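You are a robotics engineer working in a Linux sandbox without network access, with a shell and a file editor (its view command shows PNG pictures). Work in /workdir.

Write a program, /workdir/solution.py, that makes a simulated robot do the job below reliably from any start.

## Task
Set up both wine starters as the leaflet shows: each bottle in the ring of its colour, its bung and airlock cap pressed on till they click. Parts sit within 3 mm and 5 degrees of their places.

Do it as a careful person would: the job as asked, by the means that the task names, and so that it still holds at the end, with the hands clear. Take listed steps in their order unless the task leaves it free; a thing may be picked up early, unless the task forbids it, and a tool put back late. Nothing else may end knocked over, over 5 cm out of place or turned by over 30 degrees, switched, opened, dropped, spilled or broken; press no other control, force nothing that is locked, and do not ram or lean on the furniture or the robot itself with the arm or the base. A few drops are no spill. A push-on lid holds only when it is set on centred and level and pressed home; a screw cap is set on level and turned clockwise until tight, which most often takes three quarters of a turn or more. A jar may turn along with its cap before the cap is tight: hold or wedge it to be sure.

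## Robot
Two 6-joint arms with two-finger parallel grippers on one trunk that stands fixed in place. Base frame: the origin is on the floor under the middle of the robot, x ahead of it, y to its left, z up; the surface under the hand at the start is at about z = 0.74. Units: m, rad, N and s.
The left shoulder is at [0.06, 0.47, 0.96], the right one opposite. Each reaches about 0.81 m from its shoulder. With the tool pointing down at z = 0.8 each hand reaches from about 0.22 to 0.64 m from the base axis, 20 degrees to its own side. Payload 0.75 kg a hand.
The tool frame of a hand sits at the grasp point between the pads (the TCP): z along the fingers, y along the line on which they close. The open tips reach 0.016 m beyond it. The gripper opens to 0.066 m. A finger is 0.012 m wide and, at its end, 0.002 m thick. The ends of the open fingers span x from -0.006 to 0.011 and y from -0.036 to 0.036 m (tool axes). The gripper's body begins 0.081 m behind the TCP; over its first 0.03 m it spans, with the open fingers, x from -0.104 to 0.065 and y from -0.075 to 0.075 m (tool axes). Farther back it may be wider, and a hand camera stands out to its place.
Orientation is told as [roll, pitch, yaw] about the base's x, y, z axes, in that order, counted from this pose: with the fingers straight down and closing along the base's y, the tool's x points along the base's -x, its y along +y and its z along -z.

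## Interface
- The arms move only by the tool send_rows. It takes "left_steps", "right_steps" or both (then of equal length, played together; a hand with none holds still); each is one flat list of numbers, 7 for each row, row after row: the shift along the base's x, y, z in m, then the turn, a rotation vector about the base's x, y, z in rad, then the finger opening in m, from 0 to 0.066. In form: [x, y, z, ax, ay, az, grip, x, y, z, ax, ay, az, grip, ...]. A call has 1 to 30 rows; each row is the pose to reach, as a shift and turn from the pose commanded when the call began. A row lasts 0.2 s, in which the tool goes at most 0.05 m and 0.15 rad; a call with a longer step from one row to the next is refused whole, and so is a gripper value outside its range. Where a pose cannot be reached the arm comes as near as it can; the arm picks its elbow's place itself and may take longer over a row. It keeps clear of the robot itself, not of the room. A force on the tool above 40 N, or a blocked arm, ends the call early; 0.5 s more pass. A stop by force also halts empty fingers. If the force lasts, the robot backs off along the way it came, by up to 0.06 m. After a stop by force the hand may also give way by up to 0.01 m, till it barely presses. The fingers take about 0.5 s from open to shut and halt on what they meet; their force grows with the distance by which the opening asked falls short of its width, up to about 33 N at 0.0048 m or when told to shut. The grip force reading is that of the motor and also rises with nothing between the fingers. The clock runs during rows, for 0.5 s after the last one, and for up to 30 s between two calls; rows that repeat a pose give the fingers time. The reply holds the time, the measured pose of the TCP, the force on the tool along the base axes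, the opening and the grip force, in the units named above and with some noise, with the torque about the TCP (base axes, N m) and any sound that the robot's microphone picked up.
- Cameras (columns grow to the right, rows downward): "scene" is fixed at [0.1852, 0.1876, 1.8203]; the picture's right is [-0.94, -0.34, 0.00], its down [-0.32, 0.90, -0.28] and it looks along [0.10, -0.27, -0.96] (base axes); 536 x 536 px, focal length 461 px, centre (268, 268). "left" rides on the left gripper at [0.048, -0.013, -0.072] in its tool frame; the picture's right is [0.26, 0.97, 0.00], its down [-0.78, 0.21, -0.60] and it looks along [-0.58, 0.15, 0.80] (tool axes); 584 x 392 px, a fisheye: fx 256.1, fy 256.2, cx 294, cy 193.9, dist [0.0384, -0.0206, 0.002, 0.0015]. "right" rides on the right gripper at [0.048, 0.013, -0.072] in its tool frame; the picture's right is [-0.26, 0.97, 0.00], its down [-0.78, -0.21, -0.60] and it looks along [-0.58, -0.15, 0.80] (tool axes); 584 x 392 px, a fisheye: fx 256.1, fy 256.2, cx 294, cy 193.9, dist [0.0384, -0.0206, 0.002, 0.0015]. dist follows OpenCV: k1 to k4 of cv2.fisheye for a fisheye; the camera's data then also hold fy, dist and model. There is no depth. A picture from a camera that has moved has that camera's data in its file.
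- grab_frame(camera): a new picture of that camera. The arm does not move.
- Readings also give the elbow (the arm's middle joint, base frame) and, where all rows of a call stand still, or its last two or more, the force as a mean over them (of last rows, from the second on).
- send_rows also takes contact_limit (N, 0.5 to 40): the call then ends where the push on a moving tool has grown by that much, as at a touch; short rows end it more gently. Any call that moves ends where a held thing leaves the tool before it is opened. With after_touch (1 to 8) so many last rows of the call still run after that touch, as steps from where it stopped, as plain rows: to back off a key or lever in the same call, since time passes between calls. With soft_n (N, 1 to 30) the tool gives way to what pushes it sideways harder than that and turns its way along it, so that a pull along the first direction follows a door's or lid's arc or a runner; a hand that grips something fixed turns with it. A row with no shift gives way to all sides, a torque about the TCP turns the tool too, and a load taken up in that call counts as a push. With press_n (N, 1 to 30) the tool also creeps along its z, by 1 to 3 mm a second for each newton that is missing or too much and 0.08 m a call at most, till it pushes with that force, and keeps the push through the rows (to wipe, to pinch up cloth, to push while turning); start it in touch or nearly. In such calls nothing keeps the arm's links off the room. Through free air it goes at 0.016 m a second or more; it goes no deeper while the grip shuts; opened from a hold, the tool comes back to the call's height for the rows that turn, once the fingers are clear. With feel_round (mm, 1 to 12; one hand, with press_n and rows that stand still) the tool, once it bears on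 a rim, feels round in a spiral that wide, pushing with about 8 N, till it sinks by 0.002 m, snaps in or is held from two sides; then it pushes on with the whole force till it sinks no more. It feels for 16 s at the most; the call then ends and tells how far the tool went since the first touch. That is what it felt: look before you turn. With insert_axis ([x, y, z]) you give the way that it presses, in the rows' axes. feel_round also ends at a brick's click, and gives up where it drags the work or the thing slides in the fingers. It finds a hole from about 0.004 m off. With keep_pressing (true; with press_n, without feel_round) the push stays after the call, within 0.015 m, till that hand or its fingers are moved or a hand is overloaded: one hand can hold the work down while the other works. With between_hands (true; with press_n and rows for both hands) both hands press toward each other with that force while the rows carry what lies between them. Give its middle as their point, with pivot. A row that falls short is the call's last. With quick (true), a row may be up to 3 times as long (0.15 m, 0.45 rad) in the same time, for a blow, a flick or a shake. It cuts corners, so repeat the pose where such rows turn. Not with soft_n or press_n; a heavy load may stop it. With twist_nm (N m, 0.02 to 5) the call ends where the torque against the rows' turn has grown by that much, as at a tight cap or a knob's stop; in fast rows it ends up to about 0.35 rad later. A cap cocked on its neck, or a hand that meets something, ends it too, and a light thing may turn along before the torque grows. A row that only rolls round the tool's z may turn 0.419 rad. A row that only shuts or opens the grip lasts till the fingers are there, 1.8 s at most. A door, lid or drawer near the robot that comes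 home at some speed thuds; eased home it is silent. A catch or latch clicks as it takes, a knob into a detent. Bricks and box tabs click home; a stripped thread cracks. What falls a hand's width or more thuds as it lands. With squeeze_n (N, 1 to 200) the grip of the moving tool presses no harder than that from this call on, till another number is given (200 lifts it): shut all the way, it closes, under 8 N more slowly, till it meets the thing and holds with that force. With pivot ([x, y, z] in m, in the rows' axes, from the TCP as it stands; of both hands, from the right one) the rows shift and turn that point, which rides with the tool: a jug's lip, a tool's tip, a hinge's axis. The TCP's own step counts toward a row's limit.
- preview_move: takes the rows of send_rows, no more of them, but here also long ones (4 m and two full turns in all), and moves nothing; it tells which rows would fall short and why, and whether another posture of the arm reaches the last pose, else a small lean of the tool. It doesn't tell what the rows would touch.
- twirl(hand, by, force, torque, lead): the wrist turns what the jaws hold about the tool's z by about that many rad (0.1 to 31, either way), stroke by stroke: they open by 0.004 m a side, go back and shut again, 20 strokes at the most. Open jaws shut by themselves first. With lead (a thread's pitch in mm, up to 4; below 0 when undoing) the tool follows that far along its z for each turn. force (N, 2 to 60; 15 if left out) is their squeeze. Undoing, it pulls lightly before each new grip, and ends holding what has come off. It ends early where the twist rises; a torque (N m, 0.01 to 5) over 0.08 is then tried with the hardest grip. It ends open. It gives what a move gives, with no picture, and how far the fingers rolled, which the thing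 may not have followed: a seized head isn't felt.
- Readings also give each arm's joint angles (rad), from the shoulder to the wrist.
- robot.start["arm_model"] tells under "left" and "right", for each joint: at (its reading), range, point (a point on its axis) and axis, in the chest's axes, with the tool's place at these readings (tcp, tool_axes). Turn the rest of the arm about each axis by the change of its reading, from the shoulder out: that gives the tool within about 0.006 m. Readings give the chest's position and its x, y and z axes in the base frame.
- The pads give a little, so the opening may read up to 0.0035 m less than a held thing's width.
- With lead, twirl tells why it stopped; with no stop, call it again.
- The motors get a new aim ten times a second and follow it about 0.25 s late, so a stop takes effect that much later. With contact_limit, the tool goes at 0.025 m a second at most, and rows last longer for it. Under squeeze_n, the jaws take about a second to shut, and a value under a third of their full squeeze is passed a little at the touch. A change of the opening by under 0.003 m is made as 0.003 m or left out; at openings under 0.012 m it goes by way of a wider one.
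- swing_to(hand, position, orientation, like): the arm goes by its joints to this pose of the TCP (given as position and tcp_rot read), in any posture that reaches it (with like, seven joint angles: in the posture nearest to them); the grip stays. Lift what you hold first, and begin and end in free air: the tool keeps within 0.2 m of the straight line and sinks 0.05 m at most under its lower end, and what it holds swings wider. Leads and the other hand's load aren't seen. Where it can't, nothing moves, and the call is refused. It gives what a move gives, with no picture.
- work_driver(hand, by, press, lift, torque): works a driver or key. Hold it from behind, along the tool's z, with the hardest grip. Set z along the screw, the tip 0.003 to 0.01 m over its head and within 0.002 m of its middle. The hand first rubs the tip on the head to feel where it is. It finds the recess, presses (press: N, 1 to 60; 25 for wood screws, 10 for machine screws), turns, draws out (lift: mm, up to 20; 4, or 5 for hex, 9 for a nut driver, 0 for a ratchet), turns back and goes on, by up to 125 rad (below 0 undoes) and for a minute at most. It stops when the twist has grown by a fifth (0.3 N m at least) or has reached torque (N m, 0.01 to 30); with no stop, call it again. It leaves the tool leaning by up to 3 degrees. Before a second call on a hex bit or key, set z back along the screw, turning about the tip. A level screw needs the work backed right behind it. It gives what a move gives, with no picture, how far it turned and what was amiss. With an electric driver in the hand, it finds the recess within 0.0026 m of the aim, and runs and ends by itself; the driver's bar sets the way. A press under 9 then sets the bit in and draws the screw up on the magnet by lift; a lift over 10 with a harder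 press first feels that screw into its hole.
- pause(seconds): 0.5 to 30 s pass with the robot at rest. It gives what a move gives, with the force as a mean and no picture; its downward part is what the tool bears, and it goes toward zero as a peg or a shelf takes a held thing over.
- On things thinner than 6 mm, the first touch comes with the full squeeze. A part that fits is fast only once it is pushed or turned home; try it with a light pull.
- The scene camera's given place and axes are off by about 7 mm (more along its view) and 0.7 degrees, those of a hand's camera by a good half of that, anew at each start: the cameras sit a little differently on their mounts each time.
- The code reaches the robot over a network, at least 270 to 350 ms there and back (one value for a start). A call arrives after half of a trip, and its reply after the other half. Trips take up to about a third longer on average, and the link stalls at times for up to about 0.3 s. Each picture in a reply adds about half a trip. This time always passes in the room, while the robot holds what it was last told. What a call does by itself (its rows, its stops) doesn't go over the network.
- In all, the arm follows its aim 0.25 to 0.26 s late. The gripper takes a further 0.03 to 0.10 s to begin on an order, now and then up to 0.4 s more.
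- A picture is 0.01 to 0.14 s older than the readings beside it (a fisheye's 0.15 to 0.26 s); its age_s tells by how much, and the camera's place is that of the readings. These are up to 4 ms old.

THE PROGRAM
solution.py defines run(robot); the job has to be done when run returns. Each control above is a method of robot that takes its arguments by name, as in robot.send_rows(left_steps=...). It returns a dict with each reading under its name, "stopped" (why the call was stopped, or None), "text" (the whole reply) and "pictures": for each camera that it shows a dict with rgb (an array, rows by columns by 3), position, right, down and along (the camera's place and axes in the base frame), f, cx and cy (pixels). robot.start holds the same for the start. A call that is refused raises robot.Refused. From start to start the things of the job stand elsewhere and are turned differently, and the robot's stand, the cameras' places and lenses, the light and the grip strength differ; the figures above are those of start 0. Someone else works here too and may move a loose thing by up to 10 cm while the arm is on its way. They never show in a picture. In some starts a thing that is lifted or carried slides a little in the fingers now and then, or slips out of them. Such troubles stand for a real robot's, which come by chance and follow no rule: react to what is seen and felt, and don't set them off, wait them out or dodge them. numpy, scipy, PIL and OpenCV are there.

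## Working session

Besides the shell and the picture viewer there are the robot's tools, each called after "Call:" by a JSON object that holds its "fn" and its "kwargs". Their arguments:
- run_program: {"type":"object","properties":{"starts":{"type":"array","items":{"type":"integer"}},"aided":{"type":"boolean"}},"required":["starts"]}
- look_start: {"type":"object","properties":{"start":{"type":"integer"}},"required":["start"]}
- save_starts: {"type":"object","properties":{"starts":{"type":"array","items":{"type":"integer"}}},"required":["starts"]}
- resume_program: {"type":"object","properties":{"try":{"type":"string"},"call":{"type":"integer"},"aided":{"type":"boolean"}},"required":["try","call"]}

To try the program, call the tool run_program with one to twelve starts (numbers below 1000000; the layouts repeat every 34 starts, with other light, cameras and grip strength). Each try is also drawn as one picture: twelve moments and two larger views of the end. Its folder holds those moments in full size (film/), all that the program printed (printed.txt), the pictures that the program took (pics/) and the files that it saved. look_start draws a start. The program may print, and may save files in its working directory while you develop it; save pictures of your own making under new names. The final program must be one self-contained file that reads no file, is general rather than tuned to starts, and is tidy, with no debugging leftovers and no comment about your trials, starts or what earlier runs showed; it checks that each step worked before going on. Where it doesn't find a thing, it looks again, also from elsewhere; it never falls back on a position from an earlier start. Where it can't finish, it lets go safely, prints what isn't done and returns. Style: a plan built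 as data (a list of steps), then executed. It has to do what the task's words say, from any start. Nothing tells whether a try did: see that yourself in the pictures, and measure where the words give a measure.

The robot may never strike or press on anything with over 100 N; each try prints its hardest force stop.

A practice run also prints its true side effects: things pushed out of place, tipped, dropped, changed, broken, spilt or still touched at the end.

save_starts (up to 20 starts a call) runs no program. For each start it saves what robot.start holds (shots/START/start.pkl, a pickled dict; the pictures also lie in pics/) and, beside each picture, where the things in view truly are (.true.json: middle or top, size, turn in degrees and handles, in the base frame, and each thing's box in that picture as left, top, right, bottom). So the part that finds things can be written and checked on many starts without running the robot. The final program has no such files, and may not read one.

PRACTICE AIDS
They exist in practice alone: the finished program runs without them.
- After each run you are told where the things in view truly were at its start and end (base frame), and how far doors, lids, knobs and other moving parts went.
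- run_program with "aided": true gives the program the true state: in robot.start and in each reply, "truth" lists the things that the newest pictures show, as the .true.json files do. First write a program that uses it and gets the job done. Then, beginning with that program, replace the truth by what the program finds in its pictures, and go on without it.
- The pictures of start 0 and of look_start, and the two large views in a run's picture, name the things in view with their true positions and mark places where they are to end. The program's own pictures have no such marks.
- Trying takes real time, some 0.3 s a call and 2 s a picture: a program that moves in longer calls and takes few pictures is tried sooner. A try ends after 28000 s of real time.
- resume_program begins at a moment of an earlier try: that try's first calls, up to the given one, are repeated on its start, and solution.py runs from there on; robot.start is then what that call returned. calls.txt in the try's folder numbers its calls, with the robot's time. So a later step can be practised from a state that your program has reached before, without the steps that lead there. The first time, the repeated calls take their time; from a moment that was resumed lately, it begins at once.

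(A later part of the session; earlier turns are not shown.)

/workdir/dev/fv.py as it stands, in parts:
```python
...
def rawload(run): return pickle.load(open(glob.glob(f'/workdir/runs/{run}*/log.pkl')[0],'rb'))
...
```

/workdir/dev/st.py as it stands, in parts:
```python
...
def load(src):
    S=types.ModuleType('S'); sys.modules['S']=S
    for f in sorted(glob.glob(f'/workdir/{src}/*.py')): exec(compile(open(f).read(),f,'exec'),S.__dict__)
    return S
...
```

```bash
cd /workdir/dev; python3 b7.py '042*'; python3 b8.py 042_start68 0 | cut -c1-150; python3 b8.py 042_start68 1 | cut -c1-150; grep -n "blocked" -B14 -A6 ../runs/042_start42/trace.txt | cut -c1-200 | head -50
```

```text
042 42 [ 1. -1.] [-1.  0.] d2.2  79(2,1) 82(1,1) 77(2,1) 74(1,1) 70(1,0) 70(1,0) 70(1,0) 70(1,0) 70(1,0) 70(1,0) 70(1,0) 70(1,0) 70(1,0) 70(1,
042 42 [ 1. -1.] [ 1. -1.] d0.0  80(0,1) 78(1,1) 75(1,1) 73(0,1) 71(0,1) 71(1,1) 71(0,1) 71(0,1) 70(0,1) 70(1,1) 70(0,1) 70(1,1) 70(0,1)
042 64 [-1. -1.] [-2.  0.] d1.4  80(1,1) 77(0,1) 75(1,1) 71(1,0) 71(1,0) 71(1,0) 71(1,1) 70(1,1) 70(1,1) 70(0,1) 70(0,1) 69(1,0)
042 64 [ 0. -1.] [ 0. -1.] d0.0  82(1,1) 81(1,1) 80(1,1) 80(0,1) 76(1,1) 73(0,1) 70(1,0) 70(1,0) 70(1,0) 70(1,0) 70(1,0) 70(1,0) 70(0,1) 71(0,
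042 65 [0. 0.] [-1. -1.] d1.4  81(1,1) 80(1,1) 79(1,1) 81(1,1) 81(1,1) 77(2,1) 77(1,1) 73(1,1) 71(1,0) 71(1,0) 71(1,0) 71(1,0) 71(1,0) 71(1,
042 65 [0. 0.] [ 1. -1.] d1.4  80(1,1) 74(1,0) *71(0,0) 71(0,0) 71(0,1) 70(0,1) 70(0,1) 70(0,1) 69(0,0)
042 67 [ 1. -1.] [ 0. -1.] d1.0  82(1,0) 80(1,0) 79(1,0) 79(2,0) 79(2,1) 78(1,0) 75(1,0) 70(1,2) 70(2,1) 70(1,1) *70(1,2) 70(1,1) 70(1,1) 71(1
042 67 [0. 0.] [0. 0.] d0.0  82(1,0) 81(1,0) 79(1,0) 78(1,0) 79(0,1) 80(1,1) 80(1,1) 79(1,1) 78(1,1) 77(1,1) 71(0,0) 70(1,0) 70(1,0) 70(0,
042 68 [ 1. -1.] [-1. -3.] d2.8  82(1,1) 82(1,1) 77(1,1) 76(1,1) 73(1,1) 71(1,1) 70(1,1) *71(1,1) *70(0,0) 70(0,0) 70(0,0) 70(1,0) 70(0,0) 70(
042 68 [1. 1.] [-2. -1.] d3.6  82(1,1) 80(1,1) 79(0,1) 80(1,1) 79(1,0) 81(0,1) 82(2,1) 81(1,1) 76(1,1) 76(1,1) 73(1,1) *70(0,0) 70(0,0) 70(0
042 71 [ 0. -2.] [ 1. -2.] d1.0  82(1,0) 80(1,0) 79(0,0) 76(1,0) 73(0,0) 70(0,0) 70(1,0) 70(0,0) 71(1,0) 71(0,0) 70(1,0) 70(1,0) 70(0,0) 70(0,
042 71 [ 0. -1.] [0. 0.] d1.0  81(1,1) 77(2,1) 73(1,1) 71(1,1) 71(1,1) 71(1,1) 71(1,2) 71(1,2) 70(1,3) 70(1,3) 69(0,2)
538 ttle[0 0]0, lock[0 0]1, bell[ 1 -1]1,  cap[ 1  0 59]2, 
542 ttle[0 0]0, lock[0 0]1, bell[ 1 -1]1,  cap[ 0  0 50]1,  step [-0.8 0.4 82.8] ang0.6 load 0 fz 4 gap 41.8
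543 ttle[0 0]0, lock[0 0]1, bell[ 1 -1]1,  cap[ 1 -1 49]1,  step [ 0.9 -0.4 82.2] ang0.5 load 0 fz 4 gap 41.8
544 ttle[0 0]0, lock[0 0]1, bell[ 1 -1]1,  cap[ 1 -1 49]1,  step [ 0.3 -0.3 81.8] ang0.6 load 0 fz -1 gap 41.8
548 ttle[0 0]0, lock[0 0]1, bell[ 1 -1]1,  cap[ 0 -1 44]1,  step [-0.4 -0.7 77.7] ang1.4 load 0 fz 1 gap 41.8
549 ttle[0 0]0, lock[0 0]1, bell[ 1 -1]1,  cap[ 0 -1 43]1,  step [-0.1 0.2 76.7] ang1.2 load 0 fz 4 gap 41.8
550 ttle[0 0]0, lock[0 0]1, bell[ 1 -1]1,  cap[ 0 -1 40]1,  step [-0.2 0. 73.9] ang1.3 load 0 fz 3 gap 41.8 finish
551 ttle[0 0]0, lock[0 0]1, bell[ 1 -1]1,  cap[ 0 -1 38]1, 
552 ttle[0 0]0, lock[0 0]1, bell[ 1 -1]1,  cap[ 0 -1 38]1,  step [ 0.2 0. 71.3] ang1.1 load 0 fz 4 gap 64.7
553 ttle[0 0]0, lock[ 0 -1]1, bell[ 1 -1]1,  cap[ 1 -1 38]1, 
554 ttle[0 0]0, lock[ 0 -1]1, bell[ 1 -1]1,  cap[ 1 -1 38]1, 
555 ttle[0 0]0, lock[1 0]1, bell[ 1 -1]1,  cap[ 2  1 38]1,  step [ 0.1 0.2 69.7] ang1.1 load 0 fz 3 gap 41.5
556 ttle[0 0]0, lock[1 0]1, bell[ 0 -2]2,  cap[ 1  1 38]1,  step [ 0.2 0.1 68.9] ang1.0 load -3 fz 4 gap 41.5
557 ttle[0 0]0, lock[1 0]0, bell[-1 -3]0,  cap[ 1  0 37]0,  step [-0.2 -0.3 68.7] ang0.9 load -6 fz 5 gap 41.5
558 ttle[0 0]0, lock[1 0]0, bell[-1 -3]0,  cap[ 1  0 37]0,  step [-0.6 0. 68.8] ang0.8 load -9 fz 9 gap 41.5
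559 ttle[0 0]0, lock[1 0]0, bell[-1 -3]0,  cap[ 1  0 37]0,  step [-0.5 -0.5 68.6] ang0.7 load -12 fz 11 gap 41.5
560 ttle[0 0]0, lock[1 0]0, bell[-1 -3]0,  cap[ 1 -1 37]0,  step [-0.4 -1. 68.6] ang0.9 load -15 fz 10 gap 41.5
561 ttle[0 0]0, lock[1 0]0, bell[-1 -3]0,  cap[ 1  0 37]0,  step [ 0.1 -0.8 68.5] ang0.8 load -18 fz 14 gap 41.5
562 ttle[0 0]0, lock[0 0]0, bell[-1 -3]0,  cap[ 1 -1 37]0,  step [-0.3 -0.9 68.4] ang0.8 load -21 fz 15 gap 41.5
563 ttle[0 0]0, lock[0 0]0, bell[-1 -3]0,  cap[ 0  0 36]0,  !! {'heard': 'snap'} step [-0.8 -0.8 67.2] ang1.0 load -24 fz 19 gap 
564 ttle[0 0]0, lock[1 0]0, bell[-1 -3]0,  cap[ 1  0 36]0, 
565 ttle[0 0]0, lock[1 0]0, bell[-1 -3]0,  cap[ 1  0 36]0, 
566 ttle[0 0]0, lock[1 0]0, bell[-1 -3]0,  cap[ 1  0 36]0, 
598 ttle[0 0]0, lock[0 0]0, bell[1 1]0,  cap[ 1 -1 59]2, 
602 ttle[0 0]0, lock[0 0]0, bell[1 1]0,  cap[ 0  0 51]1,  step [-0.1 0.1 84.6] ang0.8 load 0 fz 4 gap 41.5
606 ttle[0 0]0, lock[0 0]0, bell[1 1]0,  cap[ 0 -1 49]1,  step [-0.1 -0.9 82.2] ang0.8 load 0 fz 4 gap 41.5
607 ttle[0 0]0, lock[0 0]0, bell[1 1]0,  cap[ 1  1 47]1,  step [ 0.7 0.3 80.8] ang0.5 load 0 fz 3 gap 41.5
608 ttle[0 0]0, lock[0 0]0, bell[1 1]0,  cap[ 0  0 46]1,  step [-0. -0.3 79.3] ang0.8 load 0 fz 2 gap 41.5
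609 ttle[0 0]0, lock[0 0]0, bell[1 1]0,  cap[ 0  1 47]1,  step [ 0.2 1.1 80.2] ang0.5 load 0 fz 1 gap 41.5
610 ttle[0 0]0, lock[0 0]0, bell[1 1]0,  cap[-1 -1 46]0,  step [-1.7 -1.5 79.4] ang1.0 load 0 fz -3 gap 41.5
611 ttle[0 0]0, lock[0 0]0, bell[1 1]0,  cap[ 0  0 48]1,  step [-0.5 -0.2 82. ] ang0.5 load 0 fz -2 gap 41.5
612 ttle[0 0]0, lock[0 0]0, bell[1 1]0,  cap[ 2  0 49]1,  step [ 1.5 -0.1 82.8] ang0.2 load 0 fz -0 gap 41.5
613 ttle[0 0]0, lock[0 0]0, bell[1 1]0,  cap[ 0  1 48]1,  step [-0.8 0.1 81.8] ang0.6 load 0 fz 1 gap 41.5
614 ttle[0 0]0, lock[0 0]0, bell[1 1]0,  cap[ 0 -1 43]1,  step [-0.6 -1.1 76.7] ang0.9 load 0 fz 2 gap 41.5
615 ttle[0 0]0, lock[0 0]0, bell[1 1]0,  cap[ 1  1 43]1,  step [ 0.3 0.5 76.7] ang0.4 load 0 fz -0 gap 41.5
616 ttle[0 0]0, lock[0 0]0, bell[0 1]0,  cap[ 1  1 40]1,  step [ 0.4 0.3 73.2] ang0.4 load 0 fz 4 gap 41.5 finish
617 ttle[0 0]0, lock[0 0]0, bell[-3 -2]0,  cap[ 0  0 37]0, 
618 ttle[0 0]0, lock[0 0]0, bell[-3 -2]0,  cap[ 0  0 37]0,  step [-0.2 0.4 71.3] ang0.5 load 0 fz 4 gap 65.5
619 ttle[0 0]0, lock[0 0]0, bell[-3 -2]0,  cap[ 0  0 37]0,  step [ 0.4 -0.8 70.4] ang0.6 load 0 fz 2 gap 65.5
620 ttle[0 0]0, lock[0 0]0, bell[-3 -2]0,  cap[ 0  0 37]0,  step [ 0.4 -0.2 70.8] ang0.5 load 0 fz -0 gap 65.5
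621 ttle[0 0]0, lock[0 0]0, bell[-3 -2]0,  cap[ 0  0 37]0,  step [ 0.1 0.1 69.5] ang0.4 load 0 fz 1 gap 65.5
622 ttle[0 0]0, lock[0 0]0, bell[-3 -2]0,  cap[ 0  0 37]0,  step [-1.1 -1. 69.1] ang0.8 load 0 fz -4 gap 65.5
623 ttle[0 0]0, lock[0 0]0, bell[-3 -2]0,  cap[ 0  0 37]0,  step [ 0. 0.5 70.5] ang0.2 load 0 fz -1 gap 65.5
624 ttle[0 0]0, lock[0 0]0, bell[-3 -2]0,  cap[ 0  0 37]0,  step [-0.4 0.3 70.5] ang0.2 load 0 fz -1 gap 65.5
625 ttle[0 0]0, lock[0 0]0, bell[-3 -2]0,  cap[ 0  0 37]0,  step [ 0.2 -0.1 71.4] ang0.1 load 0 fz -1 gap 65.5
626 ttle[0 0]0, lock[0 0]0, bell[-3 -2]0,  cap[ 0  0 38]0, 
627 ttle[0 0]0, lock[0 0]0, bell[-3 -2]0,  cap[ 0  0 38]0, 
628 ttle[0 0]0, lock[0 0]0, bell[-3 -2]0,  cap[ 0  0 37]0,  step [ 0.2 -0.5 72. ] ang0.2 load 0 fz 1 gap 41.5
629 ttle[0 0]0, lock[0 0]0, bell[-2 -2]0,  cap[ 1  0 37]0,  step [ 0.5 -0. 71.8] ang0.1 load -3 fz 7 gap 41.5
630 ttle[0 0]0, lock[0 0]0, bell[-2 -1]0,  cap[ 0  0 37]0,  step [ 0.2 0.5 71.6] ang0.1 load -6 fz 8 gap 41.5
631 ttle[0 0]0, lock[0 0]0, bell[-2 -1]0,  cap[ 0  0 36]0,  !! {'heard': 'snap'} step [ 0.2 -0.1 70.5] ang0.1 load -9 fz 12 gap 4
632 ttle[0 0]0, lock[0 0]0, bell[-2 -2]0,  cap[ 0  0 36]0, 
633 ttle[0 0]0, lock[0 0]0, bell[-2 -2]0,  cap[ 0  0 36]0, 
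634 ttle[0 0]0, lock[0 0]0, bell[-2 -2]0,  cap[ 0  0 36]0, 
366-[495 917s]       step [-0.  -0.5 76.2] ang0.6 load 0 fz 4 gap 22.1
367-[496 919s]       step [ 0.  -0.  74.3] ang0.6 load 0 fz 4 gap 22.1
368-[496 919s]   finish
369-[497 921s]   before  [-0.9 -1.3 61.2] ang0.4
370-[500 923s]     fit 76 bell:1.5/0.8 plum bottle:1.6/2.5 bung:1.1/1.8 airlock:1.9/2.0
371-[500 923s]   measure [-0.5 -0.9 61.4] ang0.9 pad-on-part h27.3 r0.6 tilt0.5 gap22.1 seat tilt0.6 offset [ 1.9 -3.7  0.5]
372-[500 923s]      bell TRUE [ 0. -2. 37.] err [-0.8  1.1 -0. ]
373-[500 923s]   let_go
374-[507 943s]     fit 77 airlock:2.4
375-[507 943s]   peek red 1.0 TRUE [ 1. -1. 11.] err [-1.1  0.9 -0.5]
376-[507 943s]   accept
377-[508 948s]   choose
378-[508 948s]   move cost 0.7 seats
379-[508 948s] PICK bell right cost 0.7 pitch 35 [ 285.6 -470.9  740. ]
380:[509 954s]    !! {'stopped': 'stopped in row 27 (right hand): the arm was blocked; the commanded pose is now the measured one', 'the right forearm leant on something, up to 21 N': '', 'stopped in 
381:[510 956s] TROUBLE in reach_for : the right arm was stopped in row 27 (right hand): the arm was blocked; the commanded pose is now the measured one
382-[510 956s] survey
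383-[510 956s]   withdraw
384-[511 962s]   tour
385-[555 1038s] stock purple ring[355,87,755] plum bottle[355,86,754] bung[354,85,896] airlock[354,85,901] bell[354,84,936] yellow ring[345,-52,755] apple bottle[347,-57,755] bung[347,-54,897] airlock
386-[559 1049s]     fit 78 airlock:2.4
387-[559 1049s]   peek red 0.0 
```

```bash
cd /workdir; cp src_bak8/* src/; cat src/50_space.py; cd dev; python3 - <<'EOF'
from fv import *
np.set_printoptions(precision=3,suppress=True,linewidth=200)
L=rawload('042_start42')
for c in range(504,513):
    e=L[c]; r=e['reply']; print(c,e['name'],{k:(len(v)//7 if k.endswith('steps') else v) for k,v in e['kw'].items()},[r.get(k) for k in ('right_position','right_elbow','right_joint angles','left_position','left_elbow')])
print({k:v for k,v in L[509]['reply'].items() if k not in ('truth','pictures')})
EOF
```

```text
# ---------------------------------------------------------------- keeping clear

# The hand's body and camera as spheres (x, y, z, radius) in the tool frame, in millimetres.
HAND_BODY = np.array([(x, y, -96, 18) for x in (-20, 20) for y in (-60, -36, -12, 12, 36, 60)]
                     + [(x, y, -96, 18) for x in (-45, -67, -88) for y in (-7, 7)]
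                     + [(50, y, -88, 21) for y in (-12, 12)] + [(0, 0, z, 46) for z in (-135, -168, -200)]) * MM
FINGER = np.array([(x, y, 16 - back, 0.5 + back / 25) for back in (0, 7, 15, 25, 37, 51, 67, 83)
                   for x in (7.3 + 0.25 * back, 3 - 0.05 * back, -1.3 - 0.36 * back)
                   for y in (0.5 + back / 25, 2 + 0.4 * back)]) * MM
ROOM = 25 * MM  # the clearance kept on the way


def spheres(arm, q, gap, held=None):
    """Centres and radii that cover the fingers, the hand, the arm and a held part."""
    tool, _, (shoulder, _, elbow, wrist, _, _) = arm.chain(q + arm.deviation(q))
    local = [(FINGER + [0, gap / 2, 0, 0]) * [1, side, 1, 1] for side in (-1, 1)] + [HAND_BODY]
    if held:
        local.append(np.pad(held.pose @ held.surface, [(0, 0), (0, 1)]))
    local = np.vstack(local)
    links = np.vstack([np.linspace(wrist, elbow, 7), np.linspace(elbow, shoulder, 6)[1:3]])
    return np.vstack([tool @ local[:, :3], links]), np.r_[local[:, 3], np.full(len(links), 0.048)]


def clearances(arm, path, gap, obstacles, held=None):
    """The least distance to the table and to obstacles at each of some joint positions."""
    centres, radii = map(np.array, zip(*(spheres(arm, q, gap, held) for q in path)))
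    least = centres[..., 2] - TABLE - radii
    fingers = least[:, :2 * len(FINGER)]
    fingers += np.minimum(12 * fingers, 12 * MM)  # they may come close to the table
    for obstacle in obstacles:
        least = np.minimum(least, obstacle.distance(centres) - radii)
    return least.min(1)


class Limb:
    """An arm, at one or more joint positions, as an obstacle for the other."""

    def __init__(self, arm, *path):
        self.centres, self.radii = map(np.concatenate, zip(*(spheres(arm, q, OPEN, arm.held) for q in path or [arm.q])))

    def distance(self, points):
        gaps = cdist(points.reshape(-1, 3), self.centres) - self.radii
        return gaps.min(1).reshape(points.shape[:-1]) - 10 * MM


def raised(arm, q, height):
    """A straight way up to a height, drawn toward the shoulder or away from it as reach demands."""
    start = arm.pose(q)
    if start.p[2] > height - 0.01:
        return []
    inward = unit(level(arm.shoulder - start.p))
    paths = [arm.line(start, start.shifted((height - start.p[2]) * UP + pull * inward))
             for pull in (0, 0.03, -0.03, 0.06, -0.06, 0.1, 0.15)]
    return min(filter(None, paths), key=lambda path: max(strain(path[-1]), strain(q) + 0.3), default=None)


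def sweeps(arm, start, goal):
    """Ways between two joint positions: round the shoulder with the tool steady, then by the joints."""
    count = int(np.abs(goal - start).max() / 0.035) + 3
    ends = [arm.pose(q) for q in (start, goal)]
    turns = [arm.heading(pose.p) for pose in ends]
    first, last = (pose.turned(about_z(-angle), arm.shoulder) for pose, angle in zip(ends, turns))
    spin = bearing(last.R[:, 1]) - bearing(first.R[:, 1])
    spin = (spin + np.pi) % (2 * np.pi) - np.pi
    lean = rotvec(about_z(-spin) @ last.R @ first.R.T)
    path = [arm.solve(Pose(first.p + share * (last.p - first.p), about_z(share * spin) @ turn(share * lean) @ first.R)
                      .turned(about_z(turns[0] + share * (turns[1] - turns[0])), arm.shoulder))
            for share in np.linspace(0, 1, count)]
    if all(q is not None for q in path) and np.abs(np.diff(path, axis=0)).max() < 0.35:
        yield path[1:]
    yield list(np.linspace(start, goal, count)[1:])


def route(arm, goal, obstacles):
    """The lowest way to joint positions that keeps clear, as legs: up, across and down."""
    best, best_lack = None, np.inf
    for height in np.r_[0, np.arange(0.84, 1.25, 0.04)]:
        up, down = raised(arm, arm.q, height), raised(arm, goal, height)
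        if up is None or down is None or (height and not up and not down):
            continue
        for across in sweeps(arm, [arm.q, *up][-1], [goal, *down][-1]):
            legs = [leg for leg in (up, across, [goal, *down][-2::-1] if down else []) if len(leg)]
            path = [arm.q, *itertools.chain(*legs)]
            poses = [arm.pose(q) for q in path]
            if arm.held and arm.held.name in BANDS:
                leans = [angle_between((pose @ arm.held.pose).axis, UP) for pose in poses]
                if max(leans) > leans[0] + 13 * DEG:
                    continue
            clear = clearances(arm, path, arm.gap, obstacles, arm.held)
            gone = np.r_[0, np.cumsum(norm(np.diff([pose.p for pose in poses], axis=0)))]
            wanted = np.minimum(ROOM, np.minimum(clear[0] + 0.1 * gone, clear[-1] + 0.1 * (gone[-1] - gone)))
            lack = (wanted - clear).max()
            if lack < 2 * MM:
                return legs
            if lack < best_lack and np.all(clear > np.minimum(wanted - 4 * MM, 10 * MM)):
                best, best_lack = legs, lack
    if best is None:
        raise Trouble(f"there is no free way for the {arm.side} arm")
    return best


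# ---------------------------------------------------------------- choosing holds and outlooks

BACK_OFF, LIFT = 75 * MM, 45 * MM
# Angles between the fingers and a part's axis, in degrees; beyond 65 a part cannot be seated.
PITCHES = (35, 44, 27, 18, 55, 8, 65, 78, 90, 102, 115, 130, 145, -5, -25, -40, -55, -65, -78, -90, -102, -115, -130, -145)
USUAL_SPARE, LEAST_SPARE = 22 * MM, 11 * MM  # by how much the open hand is wider than a part


@dataclass
class Hold:
    cost: float
    arm: Arm
    tool: Pose
    opening: float


def backed(tool, way=BACK_OFF):
    return tool @ Pose(-way * UP)


def opening_for(name, spare=USUAL_SPARE):
    return min(FITTINGS[name].width + spare, OPEN)


def strain(q):
    """A cost for joint positions that are near their ends, stretch the elbow or twist the wrist."""
    margin = np.minimum(q - JOINTS_LOW, JOINTS_HIGH - q)
    return 16 * np.sum(np.maximum([0.25, 0.25, 0.5, 0.25, 0.25, 0.25] - margin, 0) ** 2) + 0.15 * abs(q[3]) + 0.1 * abs(q[5])


def grasp_for(name, pitch):
    """The pose of the tool in the frame of a part that it holds with its fingers at a pitch."""
    axes, fitting = tool_axes(0, pitch * DEG), FITTINGS[name]
    grip = fitting.grip - np.interp(abs(pitch), [35, 55], [0, fitting.lower])
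    if abs(pitch) > 90:
        grip = min(grip, Thing(name, None).height - 10 * MM)
    return Pose(grip * UP - axes @ PAD, axes)


def best_hold(arm, name, pose, grasp, obstacles, random, reserve=1.0, spares=(USUAL_SPARE,)):
    """The best way round its axis for an arm to have a part at a pose in a grasp, or None.
    The reserve keeps the joints off their ends and the fingers from lying level."""
    if norm(pose.p - arm.shoulder) > 0.92:
        return None
    options = []
    for spin in np.arange(0, 360, 10) * DEG:
        tool = pose @ Pose(np.zeros(3), about_z(spin)) @ grasp
        if tool.R[2, 2] < -0.35 * reserve and abs(tool.R[2, 1]) < 0.5:
            ends = (tool, tool.shifted(LIFT * UP), backed(tool), backed(tool, BACK_OFF / 2))
            path = list(itertools.takewhile(lambda q: q is not None, (arm.solve(end, 0.06 * reserve) for end in ends)))
            if len(path) == len(ends):
                cost = max(map(strain, path)) + 4 * abs(tool.R[2, 1]) + random()
                options += [(cost + 2 * rank, tool, path, opening_for(name, spare)) for rank, spare in enumerate(spares)]
    best = None
    for cost, tool, path, opening in sorted(options, key=lambda option: option[0]):
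        if best and cost > best.cost:
            break
        clear = clearances(arm, path, opening, obstacles).min()
        cost += 5 * max(1 - clear / ROOM, 0) ** 2 + max(5 - clear / MM, 0)
        if clear > 1 * MM and (not best or cost < best.cost):
            best = Hold(cost, arm, tool, opening)
    return best


def best_move(arms, part, target, obstacles, seated, random):
    """The cheapest pair of holds that takes a part to a target pose in one grip, or None.
    With no target, a lying part is only to be taken up, and will swing upright in the grip."""
    best, least = None, np.inf
    swing, model = 0 if target else 90, Thing(part.name, Pose(np.zeros(3)))
    costs = sorted((min(abs(pitch - swing * np.sign(pitch) - FITTINGS[part.name].pitch) / 22, 3), pitch) for pitch in PITCHES)
    for (cost, pitch), arm in itertools.product(costs, arms):
        grasp = grasp_for(part.name, pitch)
        cramped = (model.distance(grasp @ HAND_BODY[:, :3]) - HAND_BODY[:, 3]).min() < 18 * MM
        if cost < least - 0.7 and not cramped and not (seated and abs(pitch) > 65):
            pick = best_hold(arm, part.name, part.pose, grasp, obstacles[0], random, spares=(USUAL_SPARE, LEAST_SPARE))
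            place = best_hold(arm, part.name, target, grasp, obstacles[1], random) if pick and target else pick
            if place and cost + pick.cost + place.cost < least:
                best, least = (pick, place), cost + pick.cost + place.cost
    return best and Move(least, part, target, seated, *best)


@dataclass
class Move:
    cost: float
    part: Thing
    target: Pose
    seats: bool
    pick: Hold
    place: Hold


def looks_across(arm, point, direction, backdrops, tried):
    """Ways (cost, line of sight, tool axes) to see a point from the side, across a direction.
    Lines of sight that end on a backdrop, or that are like ones tried before, cost more."""
    around = point + 35 * MM * np.vstack([np.eye(3), -np.eye(3)])
    for azimuth, dip in grid(np.arange(0, 360, 15), (24, 36, 50)) * DEG:
        sight, crossing = about_z(azimuth) @ about_y(dip)[:, 0], abs(np.sin(azimuth - bearing(direction)))
        if crossing > 0.55 and sight @ level(point - arm.shoulder) > -0.1:
            cost = 3 * (1 - crossing) + dip / (40 * DEG)
            cost += 1.5 * sum(other.pierced(around, point + sight).mean() for other in backdrops)
            cost += 2 * sum(angle_between(sight, other) < 22 * DEG for other in tried)
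            for aside, tip in ((0, 16), (-25, 12), (25, 12)):
                yield cost + abs(aside) / 60, sight, tool_axes(azimuth + aside * DEG, (90 - tip) * DEG - dip)


def looks_down(arm, point):
    """Ways to see a point from steeply above; a rolled hand brings its camera farther out."""
    heading = arm.heading(point)
    for dip, pitch, roll in itertools.product((86, 79, 72, 65), range(0, 61, 15), range(-150, 151, 30)):
        sight = about_z(heading) @ about_y(dip * DEG)[:, 0]
        axes = tool_axes(heading, pitch * DEG) @ about_z(roll * DEG)
        right, down, along = sight @ axes @ arm.mount.R
        if abs(right) < along and -0.62 * along < down < 0:
            yield (86 - dip) / 10 + abs(roll) / 150, sight, axes


def outlook(arm, point, looks, obstacles, hiding, random):
    """The best joint positions for one of some ways to see a point, or None."""
    options = [(cost + 8 * distance + random(), point - distance * sight, axes)
               for (cost, sight, axes), distance in itertools.product(looks, (0.15, 0.18, 0.22, 0.27, 0.35))]
    best, least = None, np.inf
    for cost, eye, axes in sorted(options, key=lambda option: option[0]):
        tool = Pose(eye - axes @ arm.mount.p, axes)
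        q = arm.solve(tool) if cost < least else None
        if q is not None and cost + strain(q) < least:
            around = point + 22 * MM * np.vstack([np.eye(3), -np.eye(3)])
            seen = not any(other.pierced(around, eye).any() for other in (*hiding, *finger_blocks(tool, OPEN)))
            if seen and clearances(arm, [q], OPEN, obstacles)[0] > ROOM:
                best, least = q, cost + strain(q)
    return best


504 send_rows {'left_steps': 21} [[0.2554, -0.4701, 1.0984], [-0.0348, -0.4709, 1.251], [0.005, -0.513, 0.0, 1.925, -0.007, 1.758, 0.016], [0.4091, 0.0922, 1.0835], [0.1151, 0.4139, 1.2549]]
505 send_rows {'left_steps': 3, 'squeeze_n': 200} [[0.2553, -0.4699, 1.0984], [-0.0348, -0.4709, 1.251], [0.005, -0.513, 0.0, 1.925, -0.007, 1.758, 0.016], [0.4092, 0.0922, 1.0834], [0.116, 0.414, 1.2552]]
506 pause {'seconds': 0.5} [[0.2552, -0.4699, 1.0983], [-0.0348, -0.4709, 1.251], [0.005, -0.513, 0.0, 1.925, -0.007, 1.758, 0.016], [0.4093, 0.0923, 1.0832], [0.116, 0.414, 1.2552]]
507 grab_frame {'camera': 'left'} [None, None, None, None, None]
508 send_rows {'left_steps': 18} [[0.2549, -0.47, 1.0981], [-0.0361, -0.4699, 1.2509], [0.005, -0.513, 0.0, 1.927, -0.005, 1.758, 0.016], [0.258, 0.4727, 1.0985], [-0.0351, 0.4701, 1.2511]]
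509 send_rows {'right_steps': 27} [[0.2876, -0.5077, 0.844], [0.154, -0.527, 1.2451], [-0.543, 0.171, 0.0, 2.318, 0.487, 1.145, -2.581], [0.2572, 0.4731, 1.098], [-0.0351, 0.4701, 1.2511]]
510 swing_to {'hand': 'right', 'position': [0.28937293985456275, -0.5084006029674151, 0.8475455316576054], 'orientation': [0.018604216247062877, -0.6070076537991727, 1.7170453563375223], 'like': [-0.542618719066073, 0.1554765170966111, 0.0, 2.3182734534956158, 0.4893525044911697, 1.1468273647562703, -2.579449343677615]} [[0.2876, -0.5075, 0.844], [0.154, -0.527, 1.2451], [-0.543, 0.171, 0.0, 2.318, 0.487, 1.145, -2.581], [0.2572, 0.4731, 1.098], [-0.0351, 0.4701, 1.2511]]
511 send_rows {'right_steps': 26} [[0.2549, -0.4717, 1.0975], [-0.0371, -0.4701, 1.2498], [0.0, -0.518, 0.0, 1.93, -0.009, 1.752, 0.01], [0.2572, 0.4731, 1.0979], [-0.0351, 0.4701, 1.2511]]
512 send_rows {'left_steps': 3, 'squeeze_n': 200} [[0.2551, -0.4717, 1.0978], [-0.0371, -0.4701, 1.2498], [0.0, -0.517, 0.0, 1.93, -0.009, 1.752, 0.01], [0.2572, 0.473, 1.0978], [-0.0351, 0.4701, 1.2511]]
{'stopped': 'stopped in row 27 (right hand): the arm was blocked; the commanded pose is now the measured one', 'time_s': 954.5, 'left_position': [0.2572, 0.4731, 1.098], 'left_tcp_rot': [0.018, 0.019, -0.007], 'left_force': [-0.6, -0.1, 0.8], 'left_torque': [-0.03, 0.01, -0.02], 'left_finger_gap': 0.066, 'left_gripper_force': 0.1, 'left_joint angles': [0.002, -0.513, 0.0, 1.925, -0.017, 1.749, -0.009], 'left_elbow': [-0.0351, 0.4701, 1.2511], 'right_position': [0.2876, -0.5077, 0.844], 'right_tcp_rot': [0.033, -0.614, 1.71], 'right_force': [2.4, -0.9, -4.8], 'right_torque': [-0.11, -0.12, 0.14], 'right_finger_gap': 0.0439, 'right_gripper_force': 0.1, 'right_joint angles': [-0.543, 0.171, 0.0, 2.318, 0.487, 1.145, -2.581], 'right_elbow':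 [0.154, -0.527, 1.2451], "right joints allow a turn about the tool's z of": [5.585, -0.349], 'the right forearm leant on something, up to 21 N': '', 'chest position': [0.0001, 0.0001, 0.96], 'chest axes': [[1.0, 0.0, 0.0], [0.0, 1.0, -0.0001], [0.0, 0.0001, 1.0]], 'stops so far': 1, 'stopped in row 27 (right hand)': 'the arm was blocked; the commanded pose is now the measured one'}
```

```bash
cd /workdir; ls runs/042_start42 runs/042_start42/film; grep -l "leant" runs/*/trace.txt; grep -h "leant\|blocked" runs/*/trace.txt | grep -o "the [a-z]* [a-z ]* leant on something, up to [0-9]* N" | sort | uniq -c; sed -n 505,512p runs/042_start42/calls.txt | cut -c1-150
```

```text
runs/042_start42:
calls.txt
film
film.png
log.pkl
pics
printed.txt
solution.py
trace.txt

runs/042_start42/film:
00_0s.png
01_37s.png
02_86s.png
03_143s.png
04_225s.png
05_319s.png
06_496s.png
07_693s.png
08_866s.png
09_1016s.png
10_1250s.png
11_1402s.png
runs/042_start42/trace.txt
      1 the right forearm leant on something, up to 21 N
505 942.0 s send_rows
506 943.3 s pause
507 943.6 s grab_frame
508 948.3 s send_rows
509 954.5 s send_rows
510 955.6 s swing_to
511 961.6 s send_rows
512 963.1 s send_rows
```

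View /workdir/runs/042_start42/film.png

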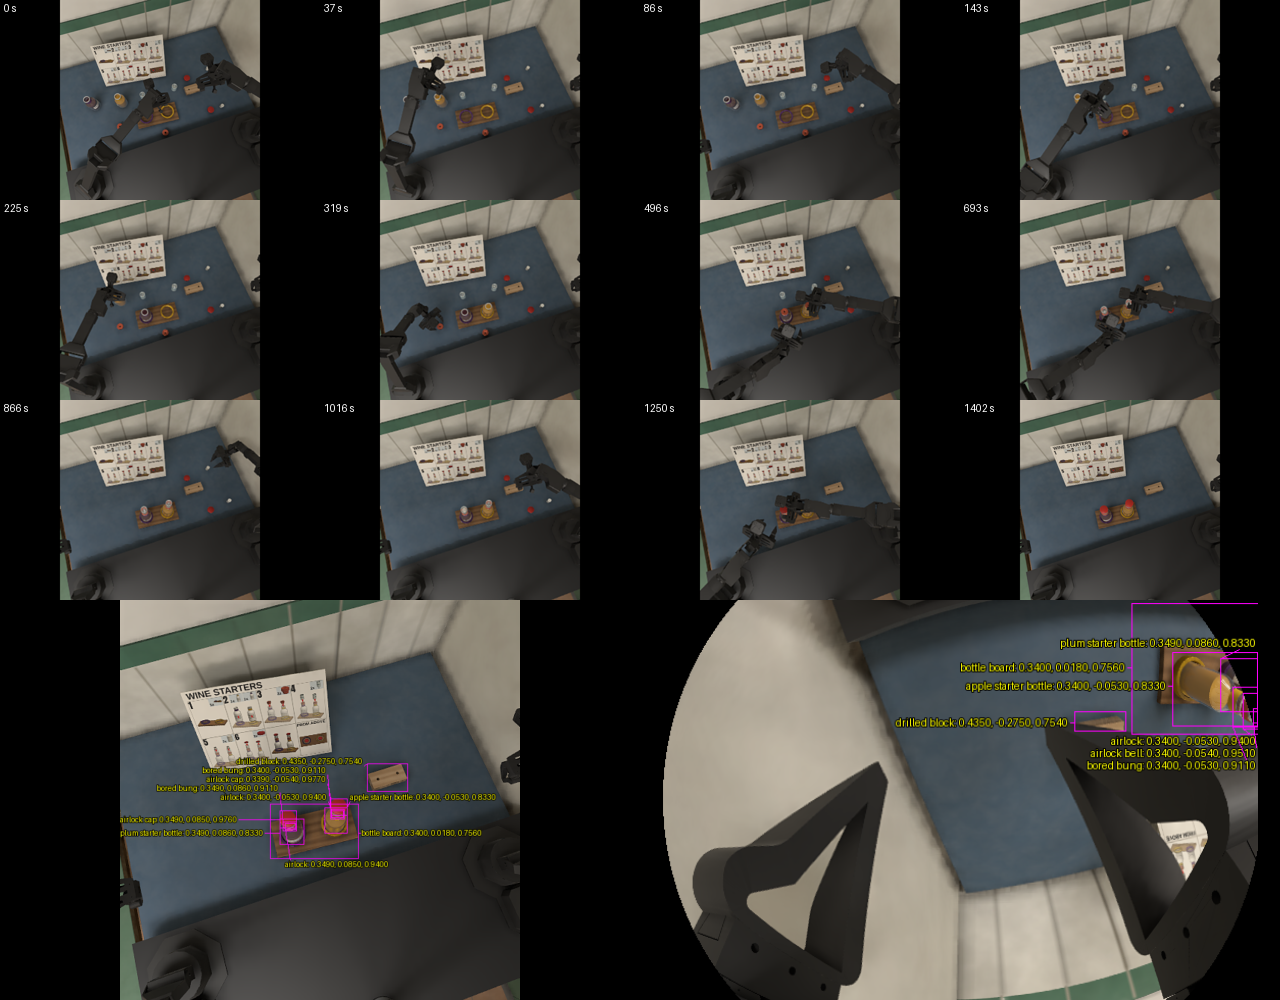

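```bash
cd /workdir; ls shots | sort -n | tr '\n' ' '; grep -n "MAP_X\|MAP_Y" src/*.py | head -4; cat > dev/wall.py <<'EOF'
import pickle,glob,cv2,numpy as np,sys
ims=[]
starts=sorted(int(p.split('/')[-2]) for p in glob.glob('/workdir/shots/*/start.pkl'))[:36]
for s in starts:
    S=pickle.load(open(f'/workdir/shots/{s}/start.pkl','rb')); P=S['pictures']['scene']
    xs=np.arange(1.15,-0.1,-0.008); ys=np.arange(0.85,-0.85,-0.008)
    X,Y=np.meshgrid(xs,ys,indexing='ij'); W=np.stack([X,Y,0*X+.74],-1)-P['position']
    u=P['cx']+P['f']*(W@np.array(P['right']))/(W@np.array(P['along'])); v=P['cy']+P['f']*(W@np.array(P['down']))/(W@np.array(P['along']))
    im=cv2.remap(np.asarray(P['rgb'],np.uint8)[...,::-1],u.astype('f'),v.astype('f'),cv2.INTER_AREA).copy()
    for y in (-.65,.65): c=int((.85-y)/.008); im[::4,c]=(0,255,255)
    for x in (.8,): r=int((1.15-x)/.008); im[r,::4]=(0,255,255)
    cv2.putText(im,str(s),(2,14),0,.5,(0,0,255),1); ims.append(im)
n=6; ims+=[0*ims[0]]*(-len(ims)%n)
cv2.imwrite('/workdir/v/m.png',np.vstack([np.hstack(ims[i:i+n]) for i in range(0,len(ims),n)]))
EOF
python3 dev/wall.py
```

```text
0 1 2 3 4 5 6 7 8 9 10 11 12 13 14 15 16 17 18 19 20 21 22 23 24 25 26 27 28 29 30 31 32 33 src/40_survey.py:67:MAP_X, MAP_Y = np.arange(0.14, 0.9, CELL), np.arange(-0.62, 0.66, CELL)
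src/40_survey.py:117:            spots = grid(MAP_X, MAP_Y, [TABLE + height]).reshape(len(MAP_X), len(MAP_Y), 3).astype(np.float32)
src/40_survey.py:151:    return [np.array([MAP_X[row], MAP_Y[column], TABLE]) for row, column in zip(rows[order], columns[order])]
src/45_world.py:172:        places = grid(MAP_X[::10], MAP_Y[::10], [TABLE])
```

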